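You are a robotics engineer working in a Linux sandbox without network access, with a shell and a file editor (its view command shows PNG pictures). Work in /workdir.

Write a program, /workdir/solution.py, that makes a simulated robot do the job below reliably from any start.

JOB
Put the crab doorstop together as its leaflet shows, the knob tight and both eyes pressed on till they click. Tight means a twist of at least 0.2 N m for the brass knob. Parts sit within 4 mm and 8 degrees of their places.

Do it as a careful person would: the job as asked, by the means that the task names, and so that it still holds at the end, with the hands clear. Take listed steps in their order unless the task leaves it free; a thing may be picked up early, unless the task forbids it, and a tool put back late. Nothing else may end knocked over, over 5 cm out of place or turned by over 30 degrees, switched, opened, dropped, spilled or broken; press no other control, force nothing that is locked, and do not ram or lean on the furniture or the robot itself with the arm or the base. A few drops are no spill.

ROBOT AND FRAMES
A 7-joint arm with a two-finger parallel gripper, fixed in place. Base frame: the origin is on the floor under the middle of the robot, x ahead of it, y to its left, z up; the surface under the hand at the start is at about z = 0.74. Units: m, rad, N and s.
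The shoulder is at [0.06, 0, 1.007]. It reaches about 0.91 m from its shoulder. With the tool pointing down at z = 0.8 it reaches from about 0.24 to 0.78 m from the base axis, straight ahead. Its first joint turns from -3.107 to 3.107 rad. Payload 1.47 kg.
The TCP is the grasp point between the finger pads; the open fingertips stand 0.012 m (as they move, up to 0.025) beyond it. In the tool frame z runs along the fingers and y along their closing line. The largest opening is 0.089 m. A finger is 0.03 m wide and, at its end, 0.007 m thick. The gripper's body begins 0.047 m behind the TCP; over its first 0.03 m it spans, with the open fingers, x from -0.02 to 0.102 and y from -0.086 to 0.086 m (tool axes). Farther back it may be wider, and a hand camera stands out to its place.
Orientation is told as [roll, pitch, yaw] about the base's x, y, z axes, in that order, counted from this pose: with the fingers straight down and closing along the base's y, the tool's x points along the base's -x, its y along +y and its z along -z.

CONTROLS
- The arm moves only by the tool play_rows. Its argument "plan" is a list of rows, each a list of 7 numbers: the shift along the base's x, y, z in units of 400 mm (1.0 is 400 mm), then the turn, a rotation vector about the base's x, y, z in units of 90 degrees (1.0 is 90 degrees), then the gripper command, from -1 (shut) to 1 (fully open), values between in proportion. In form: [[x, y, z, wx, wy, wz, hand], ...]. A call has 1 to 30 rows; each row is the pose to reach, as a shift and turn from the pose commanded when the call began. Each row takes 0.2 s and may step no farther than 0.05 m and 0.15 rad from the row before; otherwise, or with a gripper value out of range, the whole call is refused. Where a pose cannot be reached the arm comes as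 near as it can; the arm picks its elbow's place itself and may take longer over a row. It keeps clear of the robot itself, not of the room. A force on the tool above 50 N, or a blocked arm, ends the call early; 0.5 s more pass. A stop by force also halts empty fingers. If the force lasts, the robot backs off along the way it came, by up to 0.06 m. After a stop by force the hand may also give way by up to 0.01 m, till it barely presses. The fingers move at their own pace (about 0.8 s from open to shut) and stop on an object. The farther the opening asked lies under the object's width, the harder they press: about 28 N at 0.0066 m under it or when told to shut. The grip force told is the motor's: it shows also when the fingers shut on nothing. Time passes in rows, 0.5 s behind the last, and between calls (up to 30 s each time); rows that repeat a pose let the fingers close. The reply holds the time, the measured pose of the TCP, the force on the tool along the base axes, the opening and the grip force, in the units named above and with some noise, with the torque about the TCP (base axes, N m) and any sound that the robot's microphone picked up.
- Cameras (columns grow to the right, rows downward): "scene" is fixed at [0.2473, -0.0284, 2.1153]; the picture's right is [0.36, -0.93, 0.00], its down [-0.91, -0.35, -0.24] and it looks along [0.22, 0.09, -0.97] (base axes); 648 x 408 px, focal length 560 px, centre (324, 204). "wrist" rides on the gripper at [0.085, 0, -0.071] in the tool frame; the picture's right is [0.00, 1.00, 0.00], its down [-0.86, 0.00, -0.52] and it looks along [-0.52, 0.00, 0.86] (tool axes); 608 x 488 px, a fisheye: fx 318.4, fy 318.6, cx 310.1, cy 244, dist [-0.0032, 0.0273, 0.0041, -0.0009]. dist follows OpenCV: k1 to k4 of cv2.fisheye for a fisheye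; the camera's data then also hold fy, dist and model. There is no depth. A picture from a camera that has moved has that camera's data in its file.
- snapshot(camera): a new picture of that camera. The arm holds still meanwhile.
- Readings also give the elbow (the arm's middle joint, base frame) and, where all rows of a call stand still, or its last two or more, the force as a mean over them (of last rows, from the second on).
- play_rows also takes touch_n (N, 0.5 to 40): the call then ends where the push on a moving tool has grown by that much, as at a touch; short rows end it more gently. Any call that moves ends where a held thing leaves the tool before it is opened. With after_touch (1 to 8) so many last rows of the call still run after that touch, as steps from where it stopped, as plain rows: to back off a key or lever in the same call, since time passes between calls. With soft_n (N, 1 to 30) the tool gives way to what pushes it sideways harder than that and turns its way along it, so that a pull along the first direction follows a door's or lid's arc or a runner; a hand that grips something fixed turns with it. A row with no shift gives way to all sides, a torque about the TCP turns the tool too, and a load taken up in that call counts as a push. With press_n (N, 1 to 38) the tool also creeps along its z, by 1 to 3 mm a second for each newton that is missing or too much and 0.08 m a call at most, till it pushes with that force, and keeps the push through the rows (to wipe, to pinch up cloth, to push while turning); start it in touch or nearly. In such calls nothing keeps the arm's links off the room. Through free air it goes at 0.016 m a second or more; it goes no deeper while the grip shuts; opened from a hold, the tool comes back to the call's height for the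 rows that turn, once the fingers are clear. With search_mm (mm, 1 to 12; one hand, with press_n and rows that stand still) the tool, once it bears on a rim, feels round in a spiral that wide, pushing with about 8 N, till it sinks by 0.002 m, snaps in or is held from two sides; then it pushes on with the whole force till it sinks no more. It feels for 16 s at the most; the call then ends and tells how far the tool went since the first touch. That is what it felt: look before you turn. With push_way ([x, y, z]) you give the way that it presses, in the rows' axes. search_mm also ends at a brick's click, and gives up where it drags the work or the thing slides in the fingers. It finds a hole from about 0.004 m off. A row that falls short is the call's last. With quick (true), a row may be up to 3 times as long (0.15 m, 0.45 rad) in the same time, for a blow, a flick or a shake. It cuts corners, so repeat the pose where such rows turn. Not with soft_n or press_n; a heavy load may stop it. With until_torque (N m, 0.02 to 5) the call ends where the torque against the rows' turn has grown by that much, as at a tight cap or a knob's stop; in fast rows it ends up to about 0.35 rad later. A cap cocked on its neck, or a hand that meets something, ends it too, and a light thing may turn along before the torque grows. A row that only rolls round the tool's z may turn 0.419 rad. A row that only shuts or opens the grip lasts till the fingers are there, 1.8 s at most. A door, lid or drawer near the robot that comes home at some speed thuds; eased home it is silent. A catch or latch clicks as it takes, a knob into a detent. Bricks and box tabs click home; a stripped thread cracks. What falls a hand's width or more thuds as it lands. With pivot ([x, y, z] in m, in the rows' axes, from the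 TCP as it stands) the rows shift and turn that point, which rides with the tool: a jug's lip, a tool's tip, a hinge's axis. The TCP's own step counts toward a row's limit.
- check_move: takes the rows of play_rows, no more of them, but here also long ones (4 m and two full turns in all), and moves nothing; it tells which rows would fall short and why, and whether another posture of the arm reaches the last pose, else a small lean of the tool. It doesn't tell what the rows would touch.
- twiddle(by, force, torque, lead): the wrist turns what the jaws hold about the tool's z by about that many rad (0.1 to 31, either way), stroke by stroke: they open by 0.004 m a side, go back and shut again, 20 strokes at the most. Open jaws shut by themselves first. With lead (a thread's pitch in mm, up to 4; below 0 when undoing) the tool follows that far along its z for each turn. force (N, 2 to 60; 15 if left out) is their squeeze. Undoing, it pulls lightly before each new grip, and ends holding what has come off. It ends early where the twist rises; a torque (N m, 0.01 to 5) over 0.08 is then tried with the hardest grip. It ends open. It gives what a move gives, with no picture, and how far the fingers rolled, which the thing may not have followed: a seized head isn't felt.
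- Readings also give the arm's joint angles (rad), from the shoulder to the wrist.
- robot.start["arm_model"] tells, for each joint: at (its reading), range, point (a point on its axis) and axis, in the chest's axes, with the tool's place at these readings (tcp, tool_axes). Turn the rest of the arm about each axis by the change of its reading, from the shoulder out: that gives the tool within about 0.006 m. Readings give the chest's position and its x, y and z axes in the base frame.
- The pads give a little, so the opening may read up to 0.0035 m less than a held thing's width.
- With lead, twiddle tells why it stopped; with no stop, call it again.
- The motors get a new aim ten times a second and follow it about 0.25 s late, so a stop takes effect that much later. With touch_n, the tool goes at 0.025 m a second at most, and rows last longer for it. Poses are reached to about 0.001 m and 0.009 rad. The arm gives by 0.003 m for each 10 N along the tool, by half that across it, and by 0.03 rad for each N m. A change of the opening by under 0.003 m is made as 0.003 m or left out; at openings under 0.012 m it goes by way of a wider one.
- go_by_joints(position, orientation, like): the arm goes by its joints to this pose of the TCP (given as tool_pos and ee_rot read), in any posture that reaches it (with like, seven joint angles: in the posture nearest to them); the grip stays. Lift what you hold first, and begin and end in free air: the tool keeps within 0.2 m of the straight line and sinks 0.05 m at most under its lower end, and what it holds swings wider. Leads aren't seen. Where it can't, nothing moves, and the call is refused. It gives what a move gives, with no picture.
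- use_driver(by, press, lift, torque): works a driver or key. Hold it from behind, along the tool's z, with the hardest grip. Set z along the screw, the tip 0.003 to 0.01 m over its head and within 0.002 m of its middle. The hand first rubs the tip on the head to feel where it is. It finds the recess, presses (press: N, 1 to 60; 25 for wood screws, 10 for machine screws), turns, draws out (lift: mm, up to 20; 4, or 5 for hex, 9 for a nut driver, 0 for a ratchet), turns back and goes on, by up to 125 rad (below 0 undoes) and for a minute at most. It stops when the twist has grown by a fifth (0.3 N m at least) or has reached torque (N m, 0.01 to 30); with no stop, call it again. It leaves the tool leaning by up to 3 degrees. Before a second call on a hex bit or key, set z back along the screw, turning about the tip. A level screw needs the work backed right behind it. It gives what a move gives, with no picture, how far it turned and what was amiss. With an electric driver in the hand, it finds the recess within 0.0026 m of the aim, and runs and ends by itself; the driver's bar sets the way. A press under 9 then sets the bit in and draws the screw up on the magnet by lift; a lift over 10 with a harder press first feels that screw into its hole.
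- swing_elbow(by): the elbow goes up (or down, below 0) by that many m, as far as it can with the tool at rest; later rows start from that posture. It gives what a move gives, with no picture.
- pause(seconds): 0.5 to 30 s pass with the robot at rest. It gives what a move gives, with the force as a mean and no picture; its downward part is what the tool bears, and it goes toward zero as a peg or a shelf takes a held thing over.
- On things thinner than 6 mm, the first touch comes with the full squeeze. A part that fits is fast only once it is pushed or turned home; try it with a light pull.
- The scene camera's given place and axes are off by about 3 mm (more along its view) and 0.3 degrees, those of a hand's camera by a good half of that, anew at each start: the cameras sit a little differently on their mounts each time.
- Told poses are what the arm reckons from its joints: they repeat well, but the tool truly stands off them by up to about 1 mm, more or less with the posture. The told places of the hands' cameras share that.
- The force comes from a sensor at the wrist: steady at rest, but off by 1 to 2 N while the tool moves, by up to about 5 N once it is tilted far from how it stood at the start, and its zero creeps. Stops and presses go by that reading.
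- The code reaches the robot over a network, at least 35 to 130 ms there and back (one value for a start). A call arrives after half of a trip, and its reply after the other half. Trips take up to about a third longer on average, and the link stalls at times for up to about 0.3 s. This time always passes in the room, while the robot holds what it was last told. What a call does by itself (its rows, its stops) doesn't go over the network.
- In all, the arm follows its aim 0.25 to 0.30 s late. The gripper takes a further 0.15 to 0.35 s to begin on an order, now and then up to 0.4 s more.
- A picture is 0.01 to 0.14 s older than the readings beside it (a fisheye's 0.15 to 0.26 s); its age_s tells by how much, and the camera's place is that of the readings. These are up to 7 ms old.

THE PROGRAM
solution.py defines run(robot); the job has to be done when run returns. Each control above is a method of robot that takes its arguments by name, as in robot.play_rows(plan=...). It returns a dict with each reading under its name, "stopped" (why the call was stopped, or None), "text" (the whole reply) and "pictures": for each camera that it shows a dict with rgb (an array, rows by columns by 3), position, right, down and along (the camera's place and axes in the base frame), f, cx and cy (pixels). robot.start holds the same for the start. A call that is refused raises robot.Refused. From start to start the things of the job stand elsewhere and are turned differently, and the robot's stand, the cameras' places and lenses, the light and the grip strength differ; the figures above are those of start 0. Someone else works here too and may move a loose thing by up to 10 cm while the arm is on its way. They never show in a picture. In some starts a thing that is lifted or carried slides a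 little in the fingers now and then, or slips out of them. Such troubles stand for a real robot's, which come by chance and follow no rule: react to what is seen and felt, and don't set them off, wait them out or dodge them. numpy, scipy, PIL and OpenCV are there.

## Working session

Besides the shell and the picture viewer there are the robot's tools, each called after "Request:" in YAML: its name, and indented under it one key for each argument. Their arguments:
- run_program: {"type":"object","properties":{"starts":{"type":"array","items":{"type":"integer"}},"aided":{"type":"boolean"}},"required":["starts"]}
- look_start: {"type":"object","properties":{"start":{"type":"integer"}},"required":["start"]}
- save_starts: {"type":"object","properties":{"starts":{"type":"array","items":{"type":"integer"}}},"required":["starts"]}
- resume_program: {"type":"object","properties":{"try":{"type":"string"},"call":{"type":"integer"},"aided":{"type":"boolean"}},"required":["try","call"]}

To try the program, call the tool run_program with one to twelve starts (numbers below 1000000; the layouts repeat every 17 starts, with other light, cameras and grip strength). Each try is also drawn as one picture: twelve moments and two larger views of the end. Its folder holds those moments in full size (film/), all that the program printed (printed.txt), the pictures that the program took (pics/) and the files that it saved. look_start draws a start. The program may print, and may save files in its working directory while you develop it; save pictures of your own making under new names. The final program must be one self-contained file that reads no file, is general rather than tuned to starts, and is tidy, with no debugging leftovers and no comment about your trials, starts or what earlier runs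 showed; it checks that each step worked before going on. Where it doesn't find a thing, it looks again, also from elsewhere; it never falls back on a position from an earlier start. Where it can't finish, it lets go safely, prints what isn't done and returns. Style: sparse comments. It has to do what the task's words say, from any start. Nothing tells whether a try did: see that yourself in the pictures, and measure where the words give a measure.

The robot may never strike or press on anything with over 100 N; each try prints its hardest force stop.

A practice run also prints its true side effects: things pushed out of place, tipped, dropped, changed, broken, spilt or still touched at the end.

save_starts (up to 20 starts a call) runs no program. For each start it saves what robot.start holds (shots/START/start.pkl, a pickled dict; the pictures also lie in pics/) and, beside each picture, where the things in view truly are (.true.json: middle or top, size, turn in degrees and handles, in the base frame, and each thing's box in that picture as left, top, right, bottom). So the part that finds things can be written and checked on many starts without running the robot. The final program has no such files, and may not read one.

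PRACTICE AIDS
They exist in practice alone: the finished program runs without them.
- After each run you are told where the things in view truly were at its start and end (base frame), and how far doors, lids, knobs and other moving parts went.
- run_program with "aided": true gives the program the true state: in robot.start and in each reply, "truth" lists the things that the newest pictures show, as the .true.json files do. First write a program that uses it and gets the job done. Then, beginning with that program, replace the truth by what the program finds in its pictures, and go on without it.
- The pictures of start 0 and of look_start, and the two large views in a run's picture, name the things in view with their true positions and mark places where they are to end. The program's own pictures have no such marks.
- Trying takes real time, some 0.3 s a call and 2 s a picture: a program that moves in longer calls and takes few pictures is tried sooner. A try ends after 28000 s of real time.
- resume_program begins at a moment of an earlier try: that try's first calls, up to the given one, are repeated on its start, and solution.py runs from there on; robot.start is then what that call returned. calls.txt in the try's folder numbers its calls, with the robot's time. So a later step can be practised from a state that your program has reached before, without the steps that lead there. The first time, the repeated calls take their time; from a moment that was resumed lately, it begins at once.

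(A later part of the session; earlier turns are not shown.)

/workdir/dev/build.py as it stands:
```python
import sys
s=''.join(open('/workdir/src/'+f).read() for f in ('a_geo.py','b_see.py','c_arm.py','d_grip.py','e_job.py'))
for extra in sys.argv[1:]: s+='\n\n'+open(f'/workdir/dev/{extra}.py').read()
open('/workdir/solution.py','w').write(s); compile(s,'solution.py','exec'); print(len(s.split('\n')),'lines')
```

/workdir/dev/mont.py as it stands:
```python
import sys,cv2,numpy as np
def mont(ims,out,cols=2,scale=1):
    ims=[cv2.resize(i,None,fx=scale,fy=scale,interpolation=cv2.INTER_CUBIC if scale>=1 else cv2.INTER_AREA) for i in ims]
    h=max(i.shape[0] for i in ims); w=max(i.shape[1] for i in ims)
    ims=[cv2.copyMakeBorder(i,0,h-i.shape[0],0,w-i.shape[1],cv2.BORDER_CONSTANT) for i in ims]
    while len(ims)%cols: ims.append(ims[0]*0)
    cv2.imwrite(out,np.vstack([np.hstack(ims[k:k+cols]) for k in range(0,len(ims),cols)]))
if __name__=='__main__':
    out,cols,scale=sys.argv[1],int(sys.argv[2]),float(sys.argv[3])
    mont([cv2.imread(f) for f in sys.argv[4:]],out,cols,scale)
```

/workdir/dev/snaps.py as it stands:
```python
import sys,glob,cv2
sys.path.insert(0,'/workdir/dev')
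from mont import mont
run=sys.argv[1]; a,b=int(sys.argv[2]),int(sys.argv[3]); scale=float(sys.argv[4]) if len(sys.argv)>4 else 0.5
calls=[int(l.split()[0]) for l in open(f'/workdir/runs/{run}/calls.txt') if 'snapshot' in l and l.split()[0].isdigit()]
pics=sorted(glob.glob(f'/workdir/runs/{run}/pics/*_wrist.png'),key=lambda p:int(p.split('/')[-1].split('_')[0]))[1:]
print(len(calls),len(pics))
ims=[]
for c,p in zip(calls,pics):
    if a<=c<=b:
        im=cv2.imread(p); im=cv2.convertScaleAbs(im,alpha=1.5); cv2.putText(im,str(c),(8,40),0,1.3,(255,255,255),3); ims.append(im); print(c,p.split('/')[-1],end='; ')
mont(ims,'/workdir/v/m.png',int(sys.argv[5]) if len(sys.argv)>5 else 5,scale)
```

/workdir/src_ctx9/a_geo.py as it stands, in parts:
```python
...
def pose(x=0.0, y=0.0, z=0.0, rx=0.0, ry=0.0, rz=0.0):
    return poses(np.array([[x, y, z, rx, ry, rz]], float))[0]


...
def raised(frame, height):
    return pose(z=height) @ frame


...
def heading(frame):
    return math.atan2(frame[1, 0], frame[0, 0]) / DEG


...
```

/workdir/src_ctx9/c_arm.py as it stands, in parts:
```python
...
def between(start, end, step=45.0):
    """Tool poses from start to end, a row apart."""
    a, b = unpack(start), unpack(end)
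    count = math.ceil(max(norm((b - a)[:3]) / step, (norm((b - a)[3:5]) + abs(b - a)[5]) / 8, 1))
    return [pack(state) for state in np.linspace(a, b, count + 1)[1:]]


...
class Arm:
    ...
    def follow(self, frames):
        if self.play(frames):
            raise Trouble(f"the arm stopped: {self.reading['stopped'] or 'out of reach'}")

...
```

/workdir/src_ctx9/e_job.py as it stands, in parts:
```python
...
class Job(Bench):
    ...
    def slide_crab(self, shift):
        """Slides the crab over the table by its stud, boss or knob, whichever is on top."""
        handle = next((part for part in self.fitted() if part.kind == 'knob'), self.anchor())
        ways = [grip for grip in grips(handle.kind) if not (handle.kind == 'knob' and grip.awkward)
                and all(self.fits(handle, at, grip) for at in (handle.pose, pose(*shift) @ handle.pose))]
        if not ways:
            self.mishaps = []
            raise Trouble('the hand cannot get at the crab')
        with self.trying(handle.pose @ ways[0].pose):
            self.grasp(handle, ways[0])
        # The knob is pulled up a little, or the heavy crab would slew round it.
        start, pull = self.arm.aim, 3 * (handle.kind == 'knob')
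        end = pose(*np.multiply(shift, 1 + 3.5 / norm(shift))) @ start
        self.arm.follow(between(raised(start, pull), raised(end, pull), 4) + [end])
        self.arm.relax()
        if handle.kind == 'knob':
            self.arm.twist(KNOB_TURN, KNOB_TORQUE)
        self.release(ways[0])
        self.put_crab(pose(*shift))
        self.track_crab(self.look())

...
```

```bash
cd /workdir && python dev/snaps.py 047_start316 345 496 0.42 6 && cp v/m.png v/m316.png; echo; python dev/snaps.py 047_start319 270 470 0.42 6 && cp v/m.png v/m319.png; echo; python dev/snaps.py 047_start323 350 505 0.42 6 && cp v/m.png v/m323.png
```

```text
70 70
361 407_wrist.png; 365 411_wrist.png; 372 418_wrist.png; 376 423_wrist.png; 380 427_wrist.png; 384 431_wrist.png; 388 435_wrist.png; 392 439_wrist.png; 396 443_wrist.png; 406 454_wrist.png; 416 464_wrist.png; 423 471_wrist.png; 427 476_wrist.png; 431 480_wrist.png; 441 490_wrist.png; 453 502_wrist.png; 463 513_wrist.png; 478 528_wrist.png; 485 536_wrist.png; 492 543_wrist.png; 496 547_wrist.png; 
77 77
284 323_wrist.png; 288 327_wrist.png; 292 331_wrist.png; 296 336_wrist.png; 300 340_wrist.png; 304 344_wrist.png; 308 349_wrist.png; 318 359_wrist.png; 328 370_wrist.png; 335 377_wrist.png; 339 381_wrist.png; 343 385_wrist.png; 353 396_wrist.png; 366 410_wrist.png; 376 420_wrist.png; 384 429_wrist.png; 388 433_wrist.png; 398 443_wrist.png; 407 453_wrist.png; 414 460_wrist.png; 418 464_wrist.png; 422 468_wrist.png; 426 472_wrist.png; 436 483_wrist.png; 449 497_wrist.png; 453 501_wrist.png; 463 511_wrist.png; 
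70 70
361 408_wrist.png; 365 412_wrist.png; 381 429_wrist.png; 385 433_wrist.png; 389 437_wrist.png; 396 444_wrist.png; 400 448_wrist.png; 404 452_wrist.png; 408 457_wrist.png; 419 468_wrist.png; 431 480_wrist.png; 435 485_wrist.png; 439 489_wrist.png; 443 493_wrist.png; 454 504_wrist.png; 465 516_wrist.png; 475 526_wrist.png; 490 542_wrist.png; 497 549_wrist.png; 501 553_wrist.png; 505 557_wrist.png; 
```

View /workdir/v/m316.png

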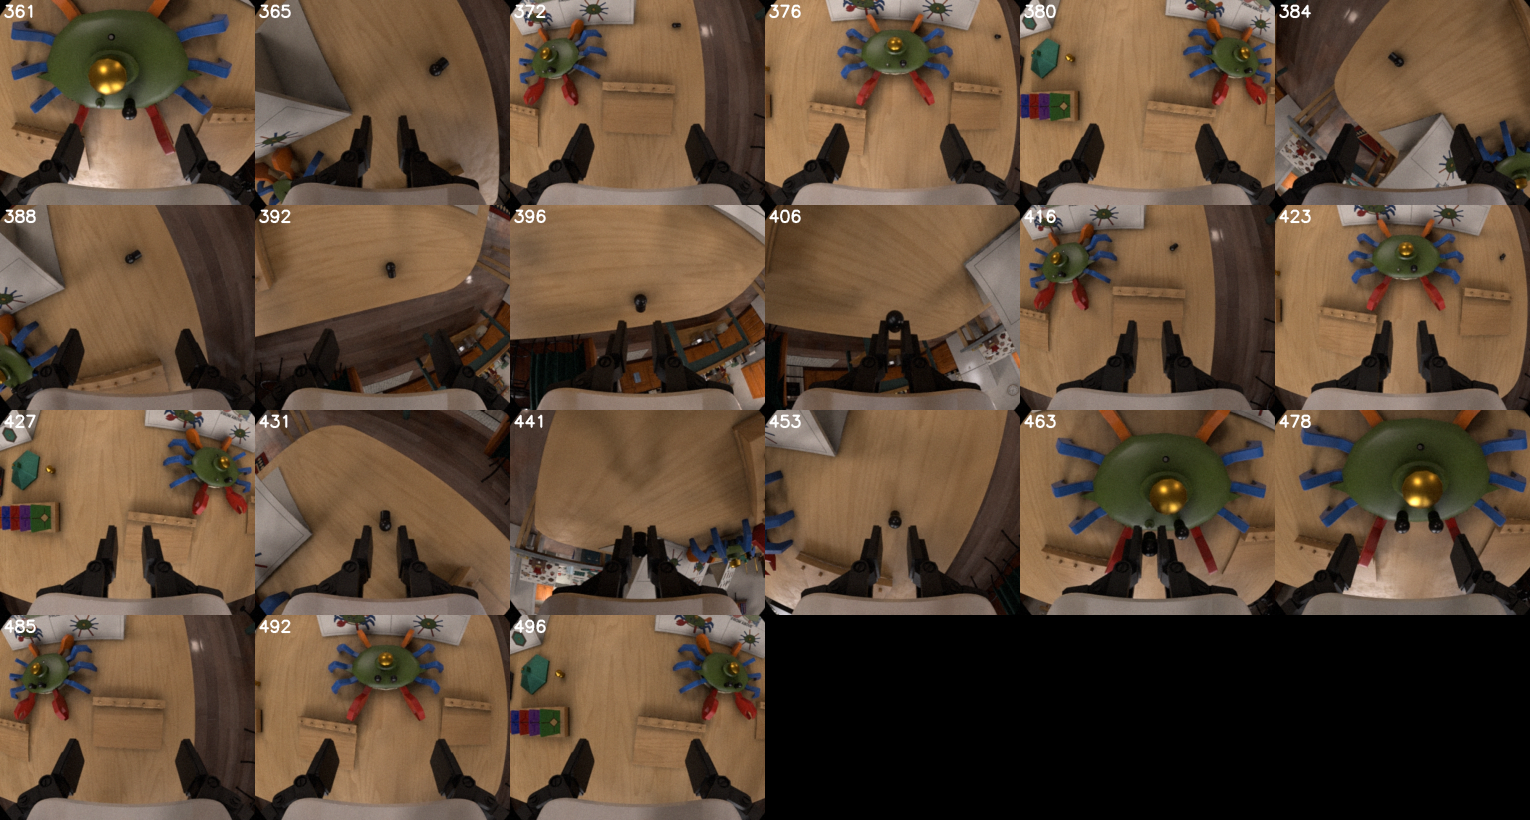

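View /workdir/v/m319.png

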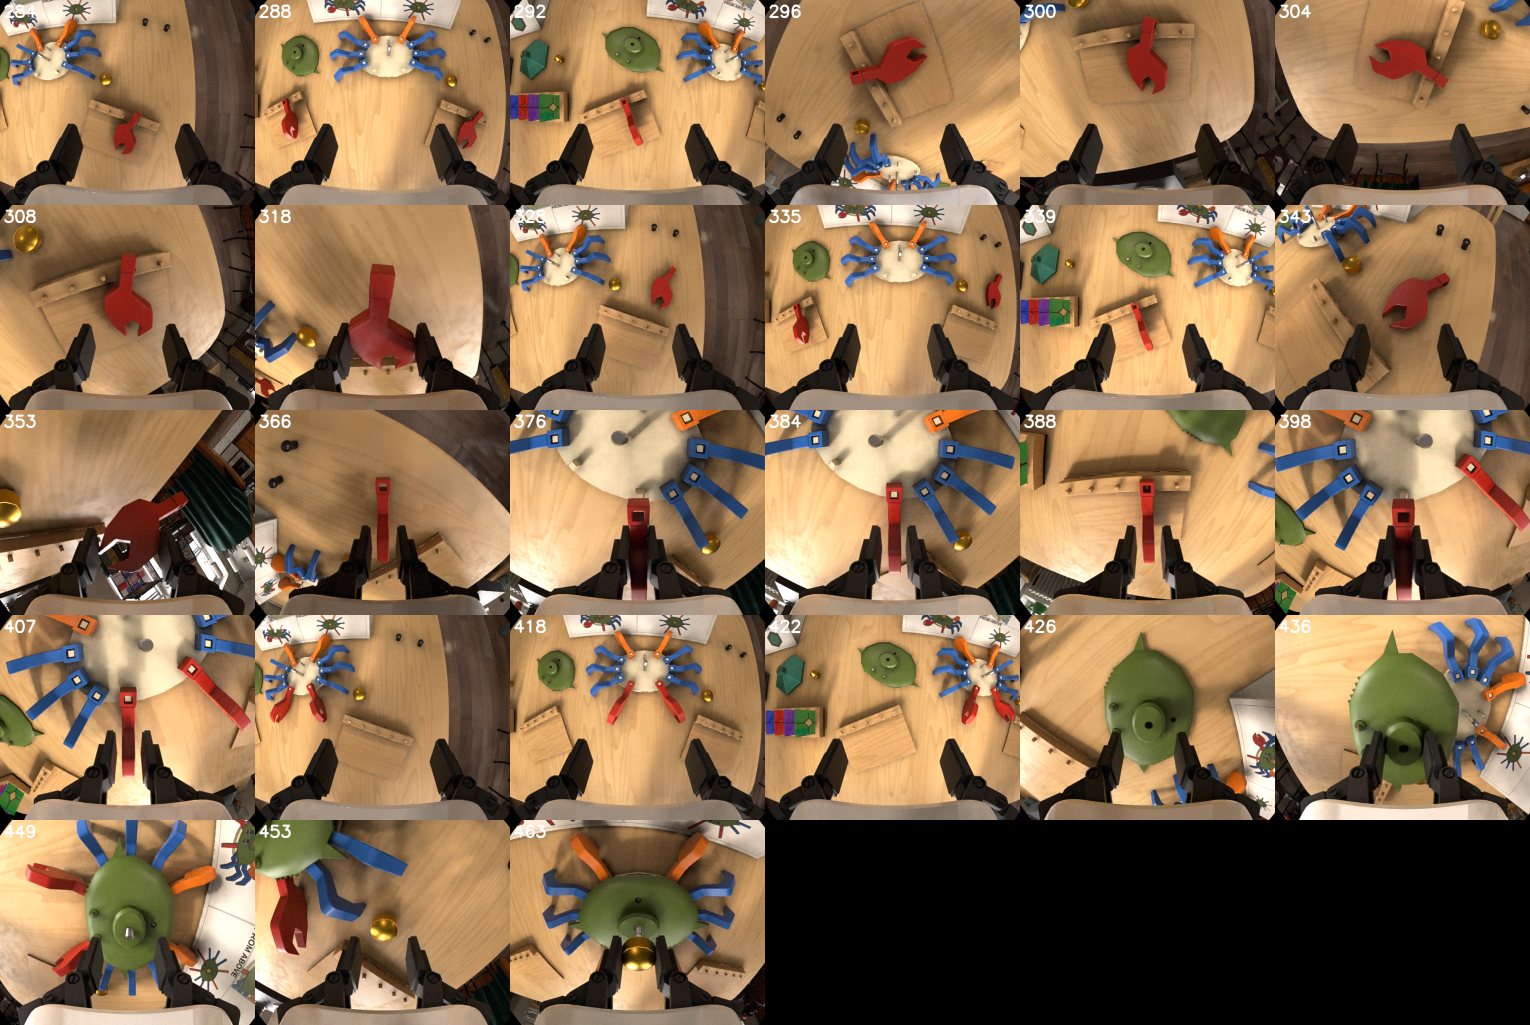

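View /workdir/v/m323.png

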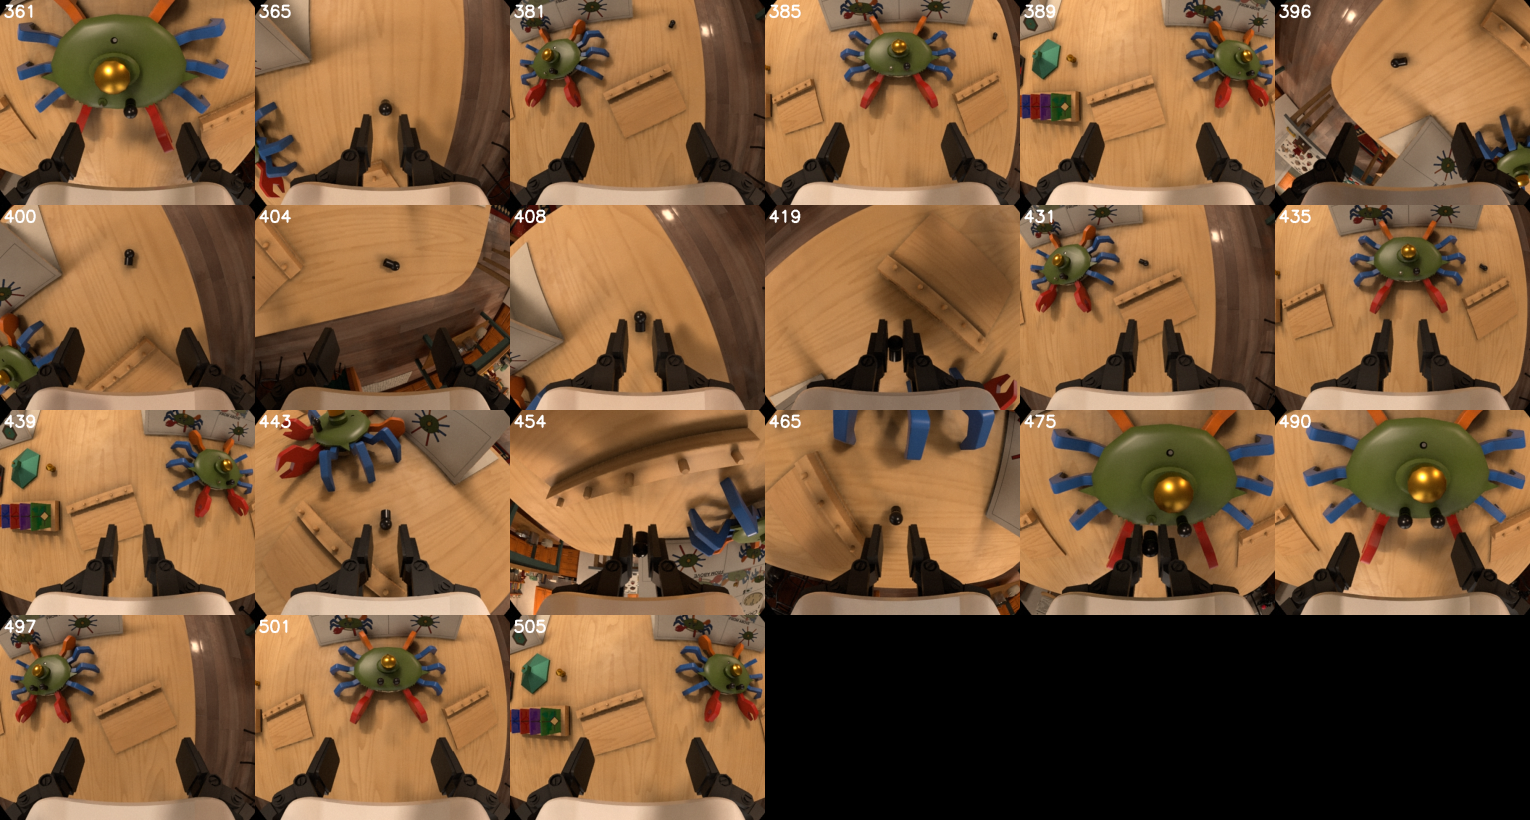

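```bash
cd /workdir && python dev/snaps.py 047_start316 265 366 0.5 5 && cp v/m.png v/m316.png; echo; sed -n 262,285p runs/047_start319/calls.txt | tr '\n' ';'; echo; sed -n 362,382p runs/047_start323/calls.txt | tr '\n' ';'; echo; cat dev/dev.py
```

```text
70 70
265 304_wrist.png; 272 311_wrist.png; 276 315_wrist.png; 280 320_wrist.png; 287 327_wrist.png; 297 338_wrist.png; 307 348_wrist.png; 311 353_wrist.png; 320 362_wrist.png; 330 375_wrist.png; 334 379_wrist.png; 344 389_wrist.png; 361 407_wrist.png; 365 411_wrist.png; 
262 356.2 s play_rows;263 357.6 s pause;264 357.6 s snapshot;265 358.1 s check_move;266 362.6 s play_rows;267 364.0 s pause;268 364.1 s snapshot;269 365.2 s play_rows;270 366.1 s play_rows;271 367.1 s play_rows;272 369.9 s play_rows;273 371.4 s play_rows;274 372.8 s play_rows;275 372.9 s check_move;276 374.3 s play_rows;277 375.4 s pause;278 376.9 s play_rows;279 378.9 s play_rows;280 381.1 s play_rows;281 381.1 s check_move;282 383.5 s play_rows;283 384.8 s pause;284 384.9 s snapshot;285 385.0 s check_move;
362 688.1 s check_move;363 690.8 s play_rows;364 692.2 s pause;365 692.3 s snapshot;366 693.5 s play_rows;367 694.5 s play_rows;368 695.6 s play_rows;369 698.1 s play_rows;370 699.8 s play_rows;371 701.2 s play_rows;372 701.4 s check_move;373 703.2 s play_rows;374 704.3 s pause;375 706.0 s play_rows;376 707.9 s play_rows;377 709.8 s play_rows;378 709.9 s check_move;379 711.7 s play_rows;380 713.1 s pause;381 713.3 s snapshot;382 713.5 s check_move;
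# dev logging: trace.txt, views.pkl
import pickle, time, traceback, os
np.set_printoptions(precision=2, suppress=True, linewidth=220)
_T = open('trace.txt', 'w') if not globals().get('OFFLINE') else None
_S = {'n': 0, 'job': None, 'depth': 0, 'clock': 0, 'calls': 0}
def say(*a):
    if _T: print(f"[{_S['calls']:3d} {_S['clock']:5.0f}]" + ' ' * _S['depth'], *a, file=_T, flush=True)
    else: print(*a)
def six(T): return np.r_[T[:3, 3], Rotation.from_matrix(T[:3, :3]).as_rotvec() / DEG]
def short(a):
    if isinstance(a, Thing): return f'{a.kind}{six(a.pose).round(1).tolist()}'.replace(' ', '')
    if isinstance(a, np.ndarray) and a.shape == (4, 4): return str(six(a).round(1).tolist()).replace(' ', '')
    if isinstance(a, Grip): return f'grip(w{a.width},awk{a.awkward:.0f},{short(a.pose)})'
    if isinstance(a, (str, int, bool)): return str(a)
    if isinstance(a, float): return f'{a:.2f}'
    return ''
def traced(cls, name):
    f = getattr(cls, name)
    def g(self, *a, **k):
        say(name, *map(short, a)); _S['depth'] += 1
        try:
            r = f(self, *a, **k)
            if r is not None and short(r): say('->', short(r))
            return r
        except Trouble as e:
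            if not hasattr(e, 'said'): e.said = 1; say('TROUBLE', e)
            raise
        finally: _S['depth'] -= 1
    setattr(cls, name, g)
for _n in TRACED if 'TRACED' in globals() else 'begin survey mount pick shift lower confirm tighten press_home recover set_down slide_crab look_round lose'.split():
    if hasattr(Job, _n): traced(Job, _n)
_look, _locate, _find_parts, _cal, _seek = Job.look, locate, Job.find_parts, calibrate, seek
def seek(views, kind, near, others):
    r = _seek(views, kind, near, others); say('seek', kind, near, 'v', getattr(views[0], 'n', ''), short(r) or 'NONE', r and np.array([tilt(r.pose), *[v.shows(r, others)[0] for v in views]])); return r
def _pack(t): return (t.kind, t.pose.copy(), t.seat) if t else None
def look(self, tool=None):
    v = _look(self, tool); v.n = _S['n']; _S['n'] += 1
    if _T:
        with open('views.pkl', 'ab') as f:
            pickle.dump(dict(pic=_S['pic'], gap=self.arm.gap, wood=self.wood, err=self.mount_error, things=[_pack(t) for t in self.things()],
                             held=_pack(self.held), in_hand=self.in_hand, truth=_S.get('truth'), call=_S['calls'], joints=self.arm.reading['joint angles']), f)
    return v
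Job.look = look
def locate(view, thing, others, spread, about=None, **k):
    r = _locate(view, thing, others, spread, about, **k)
    import sys
    who = sys._getframe(1).f_code.co_name
    if who == 'recognise': who = sys._getframe(2).f_code.co_name
    if who not in ('spot', 'outlined_poses', 'still_there', 'calibrate', '<listcomp>'):
        ab = pose(*thing.pose[:3, 3], rz=heading(thing.pose)) if about is None else about
        say(f"v{getattr(view, 'n', '')} {who} {short(r)} d", six(inv(ab) @ r.pose @ inv(thing.pose) @ ab), 'shows', np.array(view.shows(r, others)), len(view.edges(r, others)))
    return r
def calibrate(views, belly):
    e, b = _cal(views, belly); say('mount error', six(e), 'belly', six(b)); return e, b
def find_parts(self, views):
    _find_parts(self, views); say('found', ' '.join(short(t) for t in self.things() if t.seat is None))
Job.find_parts = find_parts
_grip = Arm.grip
def grip(self, opening):
    _grip(self, opening)
    if opening == 0: say('shut on %.1f' % self.gap)
Arm.grip = grip
class _Robot:
    def __init__(s, r): s._r = r; s.start = r.start; s.Refused = r.Refused
    def __getattr__(s, n):
        f = getattr(s._r, n)
        def g(**k):
            try: r = f(**k)
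            except s.Refused as e: say('REFUSED', n, e); raise
            if n == 'check_move':
                if 'fall short' in r['text']: say('SHORT', r['text'][:150])
                return r
            _S['calls'] += 1; _S['clock'] = r.get('clock', _S['clock'])
            if n == 'snapshot': _S['pic'] = r['pictures'][k['camera']]; _S['truth'] = r.get('truth')
            extra = [l for l in r['text'].split('\n') if not l.startswith(('clock', 'tool_pos', 'ee_rot', 'ft_', 'finger_gap', 'grasp_force', 'joint', 'elbow', 'chest', 'mean force', 'taken', 'stops so far'))]
            opts = {a: b for a, b in k.items() if a not in ('plan', 'seconds', 'camera', 'position', 'orientation', 'like')}
            if n == 'go_by_joints': extra.append(str(r['joint angles']))
            if n == 'pause' and not extra: return r
            if extra or opts:
                say(n, opts, 'z %.1f' % (r['tool_pos'][2] * 1e3 - TABLE), 'F', np.array(r['ft_force']), 'Tz', r['ft_torque'][2], 'gap', r['finger_gap'], ' | '.join(extra).replace('the force on the tool changed by as much as was asked', 'touch').split('; the commanded pose')[0][:420])
            j = r.get('joint angles') or r.get('joint_angles')
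            if j is not None and abs(j[6]) > 3.05: say('J7', j)
            return r
        return g
_run = run
def run(robot):
    t = time.process_time()
    try: _run(_Robot(robot))
    except Exception:
        say(traceback.format_exc()); print(traceback.format_exc()[-600:])
    say('cpu', round(time.process_time() - t))
```

View /workdir/v/m316.png

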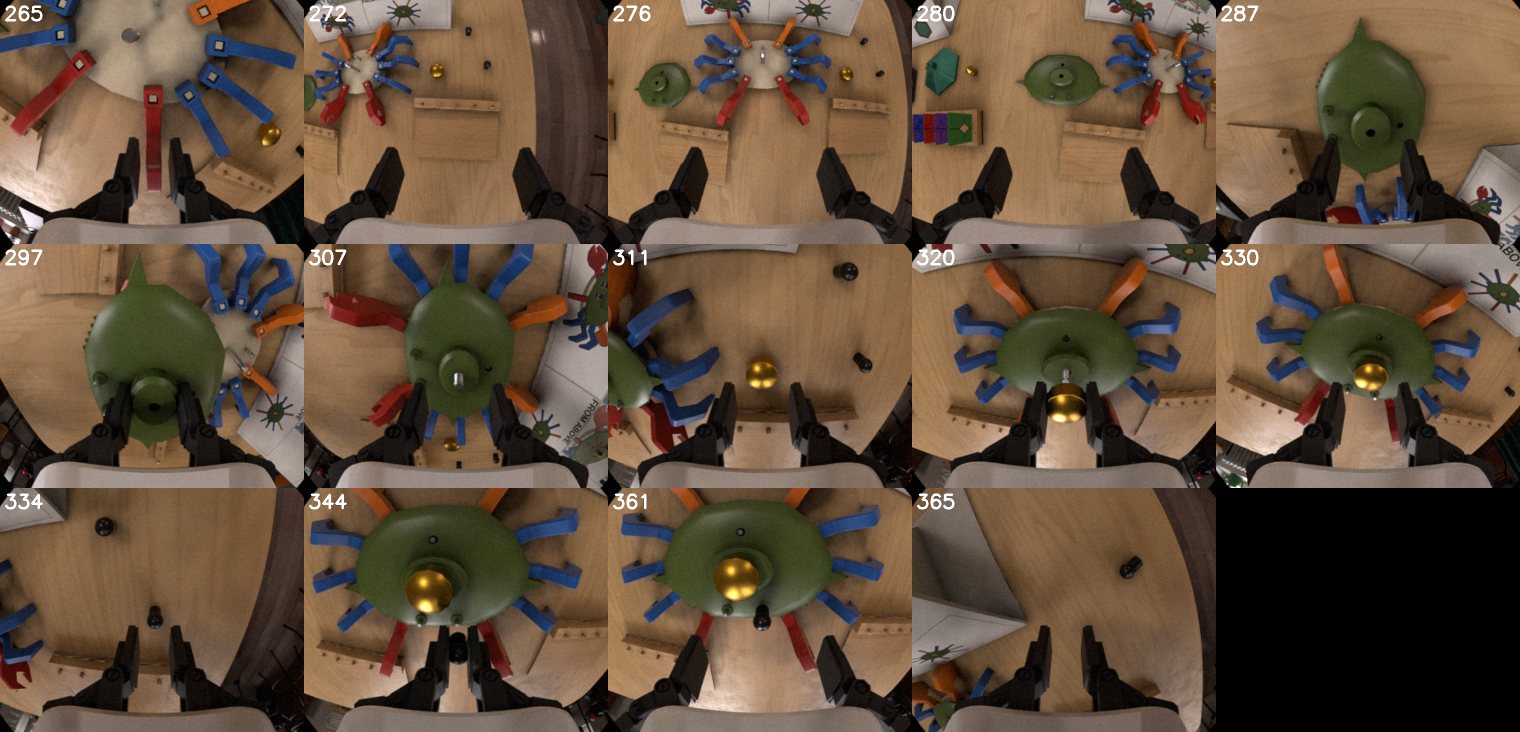

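```bash
cd /workdir && cat > dev/slide.py <<'E'
# dev: log the slides, stop after the base is placed
_slide, _follow, _relax = Job.slide_crab, Arm.follow, Arm.relax
_N = {'n': 0}
def slide_crab(self, shift):
    before = self.belly.pose.copy()
    _slide(self, shift)
    say('SLIDE asked', np.array(shift), 'went', (self.belly.pose - before)[:2, 3], 'turn %.1f' % (heading(self.belly.pose) - heading(before)))
    print('asked', np.array(shift), 'went', (self.belly.pose - before)[:2, 3], 'turn %.1f' % (heading(self.belly.pose) - heading(before)))
    _N['n'] += 1
    if _N['n'] >= 4: raise KeyError('enough')
Job.slide_crab = slide_crab
def relax(self):
    say('before relax tool', six(self.tool), 'aim', six(self.aim), 'F', self.reading['ft_force'], self.reading['ft_torque'], self.gap)
    _relax(self)
    say('after relax tool', six(self.tool), 'aim', six(self.aim), 'F', self.reading['ft_force'], self.reading['ft_torque'], self.gap)
Arm.relax = relax
def take(self, kind):
    raise KeyError('placed')
Job.take = take
E
python dev/build.py dev slide
```

```text
1980 lines
```

Request:
run_program:
  starts: [315]

```text
start 315: the program ran to its end; ended at 62 s after 42 calls; force stops 0; side effects: none; picture: runs/048_start315/film.png
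truly, at the start (base frame, m): walking leg middle [0.494, 0.248, 0.775], turned -150.0 degrees; swimming paddle middle [0.513, 0.218, 0.769], turned -150.0 degrees; walking leg middle [0.529, 0.187, 0.775], turned -150.0 degrees; pincer middle [0.538, 0.152, 0.778], turned -150.0 degrees; walking leg middle [0.563, 0.127, 0.775], turned -150.0 degrees; walking leg middle [0.495, -0.067, 0.775], turned -159.0 degrees; pincer middle [0.499, -0.103, 0.778], turned -159.0 degrees; walking leg middle [0.52, -0.133, 0.775], turned -159.0 degrees; walking leg middle [0.533, -0.165, 0.775], turned -159.0 degrees; swimming paddle middle [0.547, -0.197, 0.769], turned -159.0 degrees; carapace middle [0.719, 0.276, 0.752], turned -107.0 degrees; brass knob middle [0.753, -0.136, 0.751], turned -78.0 degrees; crab eye middle [0.793, -0.199, 0.752], turned -66.0 degrees; crab eye middle [0.676, -0.321, 0.752], turned -104.0 degrees; peg board middle [0.511, -0.136, 0.755], turned -69.0 degrees; peg board middle [0.52, 0.182, 0.755], turned -60.0 degrees
truly, at the end (base frame, m): walking leg middle [0.494, 0.248, 0.775], turned -150.0 degrees; swimming paddle middle [0.513, 0.218, 0.769], turned -150.0 degrees; walking leg middle [0.529, 0.187, 0.775], turned -150.0 degrees; pincer middle [0.538, 0.152, 0.778], turned -150.0 degrees; walking leg middle [0.563, 0.127, 0.775], turned -150.0 degrees; pincer middle [0.499, -0.103, 0.778], turned -159.0 degrees; walking leg middle [0.52, -0.133, 0.775], turned -159.0 degrees; walking leg middle [0.533, -0.165, 0.775], turned -159.0 degrees; swimming paddle middle [0.547, -0.197, 0.769], turned -159.0 degrees; carapace middle [0.719, 0.276, 0.752], turned -107.0 degrees; brass knob middle [0.753, -0.136, 0.751], turned -78.0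 degrees; crab eye middle [0.793, -0.199, 0.752], turned -66.0 degrees; crab eye middle [0.676, -0.321, 0.752], turned -104.0 degrees; crab belly middle [0.719, 0.035, 0.775], turned -90.0 degrees; crab leaflet middle [0.921, 0.046, 0.873], turned -89.0 degrees; peg board middle [0.52, 0.182, 0.755], turned -60.0 degrees
asked [  0. -10.] went [-0.29 -4.25] turn 0.2
Traceback (most recent call last):
  File "solution.py", line 1955, in run
    try: _run(_Robot(robot))
         ~~~~^^^^^^^^^^^^^^^
  File "solution.py", line 1859, in run
    job.assemble()
    ~~~~~~~~~~~~^^
  File "solution.py", line 1835, in assemble
    self.advance()
    ~~~~~~~~~~~~^^
  File "solution.py", line 1798, in advance
    seat = None if self.make_room() else self.take(kind)
                                         ~~~~~~~~~^^^^^^
  File "solution.py", line 1978, in take
    raise KeyError('placed')
KeyError: 'placed'
```

```bash
cd /workdir && cp dev/solution_047.py solution.py && cat runs/048_start315/trace.txt | cut -c1-330 | tail -32; grep -h "slide_crab" runs/04[0-6]*/trace.txt runs/03[5-9]*/trace.txt 2>/dev/null | wc -l; grep -c "slide_crab" runs/04[0-6]*/trace.txt runs/03[0-9]*/trace.txt 2>/dev/null | grep -v ':0' | head -60
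```

```text
[ 12    17]   look_round  112
[ 21    36]   mount error [-0.58  2.16 -1.04 -0.24  0.12  0.03] belly [720.02  39.6   -0.     0.     0.   -90.09]
[ 21    36]   v3 begin belly[719.9,39.4,-0.1,-0.0,-0.0,-90.1] d [ 0.22 -0.06 -0.12 -0.   -0.    0.  ] shows [0.89 1.  ] 285
[ 21    36]   v4 begin belly[720.3,39.5,0.1,0.0,0.0,-90.0] d [ 0.12  0.26  0.15 -0.   -0.    0.07] shows [0.87 1.  ] 262
[ 21    36]   v5 begin belly[720.1,39.7,0.1,-0.0,0.0,-90.1] d [-0.08  0.1   0.12 -0.   -0.   -0.04] shows [0.86 1.  ] 290
[ 21    36]   found belly[720.0,39.6,-0.0,0.0,0.0,-90.1] leaflet[830.2,47.0,0.0,0.0,0.0,0.5] board[562.1,206.6,0.0,-0.0,-0.0,-150.3] board[556.3,-118.6,0.0,-0.0,-0.0,-158.9] leg[596.9,145.7,22.0,-0.0,-0.0,-150.6] leg[568.7,-150.9,22.0,-0.0,-0.0,-158.3] leg[556.5,-118.6,22.0,-0.0,0.0,-159.5] leg[527.4,267.2,22.0,-0.0,-0.0,-150.1]
[ 21    36] slide_crab 
[ 24    47]  v6 grasp belly[720.3,39.6,0.1,-0.1,-0.0,-90.1] d [ 0.02  0.33  0.13 -0.02 -0.05 -0.03] shows [0.85 0.99] 235
[ 28    53]  play_rows {'touch_n': 6} z 70.3 F [-0.1  0.5 -0.2] Tz 0.0 gap 0.0219 
[ 29    55]  shut on 8.0
[ 30    56]  before relax tool [ 719.9    35.     70.2  -179.37    0.05   -0.18] aim [720.38  26.14  70.63 179.95  -0.19  -0.03] F [1.8, 9.6, 0.1] [0.22, 0.05, -0.04] 8.0
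[ 31    57]  after relax tool [719.9   35.3   70.3  180.    -0.59   0.27] aim [719.9   35.    70.63 179.95  -0.19  -0.03] F [0.5, 1.1, -0.1] [0.04, 0.03, 0.01] 8.0
[ 35    62]  v7 track_crab belly[719.7,35.3,-0.0,-0.0,-0.0,-89.9] d [-5.77 -0.63 -0.01 -0.   -0.    0.24] shows [0.88 1.  ] 230
[ 35    62] SLIDE asked [  0. -10.] went [-0.29 -4.25] turn 0.2
[ 35    62] Traceback (most recent call last):
  File "solution.py", line 1955, in run
    try: _run(_Robot(robot))
         ~~~~^^^^^^^^^^^^^^^
  File "solution.py", line 1859, in run
    job.assemble()
    ~~~~~~~~~~~~^^
  File "solution.py", line 1835, in assemble
    self.advance()
    ~~~~~~~~~~~~^^
  File "solution.py", line 1798, in advance
    seat = None if self.make_room() else self.take(kind)
                                         ~~~~~~~~~^^^^^^
  File "solution.py", line 1978, in take
    raise KeyError('placed')
KeyError: 'placed'

[ 35    62] cpu 8
42
runs/043_start302/trace.txt:1
runs/045_start200/trace.txt:1
runs/045_start201/trace.txt:2
runs/045_start202/trace.txt:2
runs/045_start203/trace.txt:2
runs/045_start204/trace.txt:3
runs/045_start205/trace.txt:3
runs/045_start207/trace.txt:2
runs/046_start204/trace.txt:3
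runs/046_start205/trace.txt:1
runs/046_start207/trace.txt:1
runs/046_start208/trace.txt:1
runs/046_start209/trace.txt:2
runs/031_start112/trace.txt:2
runs/031_start205/trace.txt:1
runs/031_start229/trace.txt:1
runs/031_start230/trace.txt:1
runs/031_start234/trace.txt:1
runs/031_start248/trace.txt:1
runs/031_start254/trace.txt:1
runs/033_start203/trace.txt:1
runs/033_start217/trace.txt:1
runs/033_start222/trace.txt:1
runs/033_start231/trace.txt:1
runs/033_start237/trace.txt:1
runs/033_start251/trace.txt:1
runs/033_start255/trace.txt:1
runs/035_start400/trace.txt:1
runs/035_start401/trace.txt:1
runs/035_start402/trace.txt:1
runs/035_start404/trace.txt:1
runs/035_start407/trace.txt:1
runs/035_start408/trace.txt:1
runs/035_start409/trace.txt:1
runs/035_start411/trace.txt:1
runs/037_start412/trace.txt:1
runs/037_start416/trace.txt:1
runs/037_start417/trace.txt:1
runs/037_start418/trace.txt:1
runs/037_start419/trace.txt:1
runs/037_start421/trace.txt:1
runs/039_start302/trace.txt:1
runs/039_start309/trace.txt:3
```

```bash
cd /workdir && grep -n "relax" src/*.py && python - <<'E'
p='src/c_arm.py'; s=open(p).read()
old='''    def relax(self):
        """Takes a sideways load off the arm."""
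        self.move(pose(*(self.tool - self.aim)[:2, 3]) @ self.aim)
'''
new='''    def drag(self, shift, pull):
        """Drags what is gripped, leading by as much as the arm gives under the load, then takes the load off."""
        goal = self.tool[:2, 3] + shift
        self.move(raised(self.aim, pull))
        for _ in range(4):
            short, lead = goal - self.tool[:2, 3], (self.aim - self.tool)[:2, 3]
            if norm(short) < 1.5 or norm(lead) > 14:
                break
            self.move(pose(*short) @ self.aim, 4)
        self.move(pose(*(self.tool - self.aim)[:2, 3], -pull) @ self.aim)
'''
assert s.count(old)==1; open(p,'w').write(s.replace(old,new))
p='src/e_job.py'; s=open(p).read()
old='''        start, pull = self.arm.aim, 3 * (handle.kind == 'knob')
        end = pose(*np.multiply(shift, 1 + 3.5 / norm(shift))) @ start
        self.arm.follow(between(raised(start, pull), raised(end, pull), 4) + [end])
        self.arm.relax()
'''
new='''        self.arm.drag(shift, pull=3 * (handle.kind == 'knob'))
'''
assert s.count(old)==1; open(p,'w').write(s.replace(old,new))
E
cat > dev/slide.py <<'E'
# dev: log the slides
_slide, _move = Job.slide_crab, Arm.move
def slide_crab(self, shift):
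    before = self.belly.pose.copy()
    _slide(self, shift)
    line = f'SLIDE asked {np.array(shift)} went {(self.belly.pose - before)[:2, 3]} turn {heading(self.belly.pose) - heading(before):.1f}'
    say(line); print(line)
Job.slide_crab = slide_crab
def move(self, tool, step=45.0):
    import sys
    _move(self, tool, step)
    if sys._getframe(1).f_code.co_name == 'drag':
        say('drag tool', six(self.tool), 'aim', six(self.aim)[:3], 'F', self.reading['ft_force'], self.reading['ft_torque'], 'gap %.1f' % self.gap)
Arm.move = move
E
cat > dev/slide2.py <<'E'
# dev: slides in all directions, then stop
def take(self, kind):
    for shift in ((0, 5), (0, -5), (-5, 0), (5, 0), (-10, 10), (10, -10)):
        self.slide_crab(np.array(shift, float))
    raise SystemError('placed')
Job.take = take
E
grep -n "relax" src/*.py; python dev/build.py dev slide slide2; cat dev/inj3.py; echo ------; cat dev/inj2.py; ls runs | grep -E '^04[3-6]'
```

```text
src/c_arm.py:140:    def relax(self):
src/e_job.py:527:        self.arm.relax()
1987 lines
# development only: lets each eye fall once over the crab
import zlib
_mount, _init = Job.mount, Job.__init__
def _jinit(self, robot):
    _init(self, robot)
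    _S['rng'] = np.random.default_rng(zlib.crc32(robot.start['pictures']['wrist']['rgb'].tobytes())); _S['dropped'] = []
Job.__init__ = _jinit
def mount(self, kind, seat):
    if kind == 'eye' and len(self.fitted()) not in _S['dropped']:
        _S['dropped'].append(len(self.fitted())); rng = _S['rng']
        a, r = rng.uniform(-110, 110) * DEG, rng.uniform(50, 125)
        at = moved(self.belly.pose, (r * math.sin(a), -r * math.cos(a), 0))
        self.travel(drawn_in(pose(at[0], at[1], 125, rz=180) @ FINGERS_DOWN))
        say('INJECT drop', short(self.held.at(self.arm.tool @ self.in_hand)))
        self.arm.grip(self.arm.gap + 14); self.arm.grip(0)
        raise Trouble('injected slip')
    return _mount(self, kind, seat)
Job.mount = mount
------
# fault injection: knob left half screwed, click not heard, false alarm on a fastened part
_tighten, _ph, _confirm = Job.tighten, Job.press_home, Job.confirm
_F = set()
def tighten(self):
    if 'k' not in _F:
        _F.add('k'); self.arm.twist(15, KNOB_TORQUE); self.arm.grip(0); self.let_go(); say('INJECT knob left'); raise Trouble('injected')
    return _tighten(self)
def press_home(self, eye):
    r = _ph(self, eye)
    if 'e' not in _F:
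        _F.add('e'); say('INJECT no click', r); return False
    return r
def confirm(self, part, seat):
    if part.kind in ROUND and part.kind not in _F:
        _F.add(part.kind); self.lose(part); say('INJECT false alarm'); raise Trouble('injected')
    return _confirm(self, part, seat)
Job.tighten, Job.press_home, Job.confirm = tighten, press_home, confirm
043_start302
044_start302
045_start200
045_start201
045_start202
045_start203
045_start204
045_start205
045_start206
045_start207
046_start202
046_start204
046_start205
046_start207
046_start208
046_start209
```

Request:
run_program:
  starts: [315,400,401]

```text
start 315: the program ran to its end; ended at 182 s after 151 calls; force stops 0; side effects: none; picture: runs/049_start315/film.png
truly, at the start (base frame, m): walking leg middle [0.494, 0.248, 0.775], turned -150.0 degrees; swimming paddle middle [0.513, 0.218, 0.769], turned -150.0 degrees; walking leg middle [0.529, 0.187, 0.775], turned -150.0 degrees; pincer middle [0.538, 0.152, 0.778], turned -150.0 degrees; walking leg middle [0.563, 0.127, 0.775], turned -150.0 degrees; walking leg middle [0.495, -0.067, 0.775], turned -159.0 degrees; pincer middle [0.499, -0.103, 0.778], turned -159.0 degrees; walking leg middle [0.52, -0.133, 0.775], turned -159.0 degrees; walking leg middle [0.533, -0.165, 0.775], turned -159.0 degrees; swimming paddle middle [0.547, -0.197, 0.769], turned -159.0 degrees; carapace middle [0.719, 0.276, 0.752], turned -107.0 degrees; brass knob middle [0.753, -0.136, 0.751], turned -78.0 degrees; crab eye middle [0.793, -0.199, 0.752], turned -66.0 degrees; crab eye middle [0.676, -0.321, 0.752], turned -104.0 degrees; peg board middle [0.511, -0.136, 0.755], turned -69.0 degrees; peg board middle [0.52, 0.182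, 0.755], turned -60.0 degrees
truly, at the end (base frame, m): walking leg middle [0.494, 0.248, 0.775], turned -150.0 degrees; swimming paddle middle [0.513, 0.218, 0.769], turned -150.0 degrees; walking leg middle [0.529, 0.187, 0.775], turned -150.0 degrees; pincer middle [0.538, 0.152, 0.778], turned -150.0 degrees; walking leg middle [0.563, 0.127, 0.775], turned -150.0 degrees; walking leg middle [0.495, -0.067, 0.775], turned -159.0 degrees; pincer middle [0.499, -0.103, 0.778], turned -159.0 degrees; walking leg middle [0.52, -0.133, 0.775], turned -159.0 degrees; walking leg middle [0.533, -0.165, 0.775], turned -159.0 degrees; swimming paddle middle [0.547, -0.197, 0.769], turned -159.0 degrees; carapace middle [0.719, 0.276, 0.752], turned -107.0 degrees; brass knob middle [0.753, -0.136, 0.751], turned -78.0 degrees; crab eye middle [0.793, -0.199, 0.752], turned -66.0 degrees; crab eye middle [0.676, -0.321, 0.752], turned -104.0 degrees; crab belly middle [0.718, 0.031, 0.775], turned -91.0 degrees; crab leaflet middle [0.921, 0.046, 0.873], turned -89.0 degrees
SLIDE asked [  0. -10.] went [-0.51 -9.78] turn 0.1
SLIDE asked [0. 5.] went [0.54 4.33] turn -0.0
SLIDE asked [ 0. -5.] went [-0.84 -5.04] turn 0.2
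SLIDE asked [-5.  0.] went [-4.08 -0.45] turn 0.1
SLIDE asked [5. 0.] went [3.62 0.02] turn 0.1
SLIDE asked [-10.  10.] went [-10.5   11.36] turn -1.5
SLIDE asked [ 10. -10.] went [ 9.83 -9.57] turn -0.4
Traceback (most recent call last):
  File "solution.py", line 1959, in run
    try: _run(_Robot(robot))
         ~~~~^^^^^^^^^^^^^^^
  File "solution.py", line 1863, in run
    job.assemble()
    ~~~~~~~~~~~~^^
  File "solution.py", line 1839, in assemble
    self.advance()
    ~~~~~~~~~~~~^^
  File "solution.py", line 1802, in advance
    seat = None if self.make_room() else self.take(kind)
                                         ~~~~~~~~~^^^^^^
  File "solution.py", line 1985, in take
    raise SystemError('placed')
SystemError: placed

start 400: the program ran to its end; ended at 177 s after 151 calls; force stops 0; side effects: none; picture: runs/049_start400/film.png
truly, at the start (base frame, m): walking leg middle [0.494, 0.248, 0.775], turned -150.0 degrees; swimming paddle middle [0.513, 0.218, 0.769], turned -150.0 degrees; walking leg middle [0.529, 0.187, 0.775], turned -150.0 degrees; pincer middle [0.538, 0.152, 0.778], turned -150.0 degrees; walking leg middle [0.563, 0.127, 0.775], turned -150.0 degrees; walking leg middle [0.495, -0.067, 0.775], turned -159.0 degrees; pincer middle [0.499, -0.103, 0.778], turned -159.0 degrees; walking leg middle [0.52, -0.133, 0.775], turned -159.0 degrees; walking leg middle [0.533, -0.165, 0.775], turned -159.0 degrees; swimming paddle middle [0.547, -0.197, 0.769], turned -159.0 degrees; carapace middle [0.719, 0.276, 0.752], turned -107.0 degrees; brass knob middle [0.753, -0.136, 0.751], turned -78.0 degrees; crab eye middle [0.793, -0.199, 0.752], turned -66.0 degrees; crab eye middle [0.676, -0.321,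 0.752], turned -104.0 degrees; peg board middle [0.511, -0.136, 0.755], turned -69.0 degrees; peg board middle [0.52, 0.182, 0.755], turned -60.0 degrees
truly, at the end (base frame, m): walking leg middle [0.494, 0.248, 0.775], turned -150.0 degrees; swimming paddle middle [0.513, 0.218, 0.769], turned -150.0 degrees; walking leg middle [0.529, 0.187, 0.775], turned -150.0 degrees; pincer middle [0.538, 0.152, 0.778], turned -150.0 degrees; walking leg middle [0.563, 0.127, 0.775], turned -150.0 degrees; walking leg middle [0.495, -0.067, 0.775], turned -159.0 degrees; pincer middle [0.499, -0.103, 0.778], turned -159.0 degrees; walking leg middle [0.52, -0.133, 0.775], turned -159.0 degrees; walking leg middle [0.533, -0.165, 0.775], turned -159.0 degrees; swimming paddle middle [0.547, -0.197, 0.769], turned -159.0 degrees; carapace middle [0.719, 0.276, 0.752], turned -107.0 degrees; brass knob middle [0.753, -0.136, 0.751], turned -78.0 degrees; crab eye middle [0.793, -0.199, 0.752], turned -66.0 degrees; crab eye middle [0.676, -0.321, 0.752], turned -104.0 degrees; crab belly middle [0.708, 0.036, 0.775], turned -90.0 degrees; crab leaflet middle [0.921, 0.046, 0.873], turned -89.0 degrees
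SLIDE asked [-10.  -5.] went [-9.39 -3.65] turn 0.9
SLIDE asked [0. 5.] went [-0.43  6.88] turn -0.1
SLIDE asked [ 0. -5.] went [-0.66 -4.81] turn 0.2
SLIDE asked [-5.  0.] went [-4.95 -0.9 ] turn -0.3
SLIDE asked [5. 0.] went [ 4.29 -0.11] turn 0.1
SLIDE asked [-10.  10.] went [-10.11   8.44] turn -0.6
SLIDE asked [ 10. -10.] went [10.27 -9.77] turn -0.3
Traceback (most recent call last):
  File "solution.py", line 1959, in run
    try: _run(_Robot(robot))
         ~~~~^^^^^^^^^^^^^^^
  File "solution.py", line 1863, in run
    job.assemble()
    ~~~~~~~~~~~~^^
  File "solution.py", line 1839, in assemble
    self.advance()
    ~~~~~~~~~~~~^^
  File "solution.py", line 1802, in advance
    seat = None if self.make_room() else self.take(kind)
                                         ~~~~~~~~~^^^^^^
  File "solution.py", line 1985, in take
    raise SystemError('placed')
SystemError: placed

start 401: the program ran to its end; ended at 180 s after 148 calls; force stops 0; side effects: none; picture: runs/049_start401/film.png
truly, at the start (base frame, m): walking leg middle [0.538, 0.272, 0.775], turned 173.0 degrees; swimming paddle middle [0.535, 0.237, 0.769], turned 173.0 degrees; walking leg middle [0.529, 0.202, 0.775], turned 173.0 degrees; pincer middle [0.515, 0.169, 0.778], turned 173.0 degrees; walking leg middle [0.52, 0.133, 0.775], turned 173.0 degrees; walking leg middle [0.585, -0.126, 0.775], turned 177.0 degrees; pincer middle [0.574, -0.161, 0.778], turned 177.0 degrees; walking leg middle [0.582, -0.196, 0.775], turned 177.0 degrees; walking leg middle [0.58, -0.231, 0.775], turned 177.0 degrees; swimming paddle middle [0.579, -0.266, 0.769], turned 177.0 degrees; carapace middle [0.68, 0.289, 0.752], turned -94.0 degrees; brass knob middle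 [0.696, -0.156, 0.751], turned -77.0 degrees; crab eye middle [0.794, -0.225, 0.752], turned -62.0 degrees; crab eye middle [0.708, -0.263, 0.752], turned -107.0 degrees; peg board middle [0.518, 0.204, 0.755], turned -97.0 degrees
truly, at the end (base frame, m): walking leg middle [0.538, 0.272, 0.775], turned 173.0 degrees; swimming paddle middle [0.535, 0.237, 0.769], turned 173.0 degrees; walking leg middle [0.529, 0.202, 0.775], turned 173.0 degrees; pincer middle [0.515, 0.169, 0.778], turned 173.0 degrees; walking leg middle [0.52, 0.133, 0.775], turned 173.0 degrees; walking leg middle [0.585, -0.126, 0.775], turned 177.0 degrees; pincer middle [0.574, -0.161, 0.778], turned 177.0 degrees; walking leg middle [0.582, -0.196, 0.775], turned 177.0 degrees; walking leg middle [0.58, -0.231, 0.775], turned 177.0 degrees; swimming paddle middle [0.579, -0.266, 0.769], turned 177.0 degrees; carapace middle [0.68, 0.289, 0.752], turned -94.0 degrees; brass knob middle [0.696, -0.156, 0.751], turned -77.0 degrees; crab eye middle [0.794, -0.225, 0.752], turned -62.0 degrees; crab eye middle [0.708, -0.263, 0.752], turned -107.0 degrees; crab belly middle [0.709, 0.038, 0.775], turned -92.0 degrees; crab leaflet middle [0.918, 0.018, 0.873], turned -94.0 degrees
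SLIDE asked [-10.   0.] went [-8.39 -1.08] turn 0.0
SLIDE asked [0. 5.] went [0.25 4.74] turn -0.0
SLIDE asked [ 0. -5.] went [-0.24 -4.93] turn 0.2
SLIDE asked [-5.  0.] went [-5.1  -1.06] turn -0.3
SLIDE asked [5. 0.] went [4.04 0.58] turn 0.0
SLIDE asked [-10.  10.] went [-9.95  8.63] turn -0.9
SLIDE asked [ 10. -10.] went [ 9.17 -8.82] turn -0.5
Traceback (most recent call last):
  File "solution.py", line 1959, in run
    try: _run(_Robot(robot))
         ~~~~^^^^^^^^^^^^^^^
  File "solution.py", line 1863, in run
    job.assemble()
    ~~~~~~~~~~~~^^
  File "solution.py", line 1839, in assemble
    self.advance()
    ~~~~~~~~~~~~^^
  File "solution.py", line 1802, in advance
    seat = None if self.make_room() else self.take(kind)
                                         ~~~~~~~~~^^^^^^
  File "solution.py", line 1985, in take
    raise SystemError('placed')
SystemError: placed
```

```bash
cd /workdir && python dev/build.py dev slide inj3
```

```text
1999 lines
```

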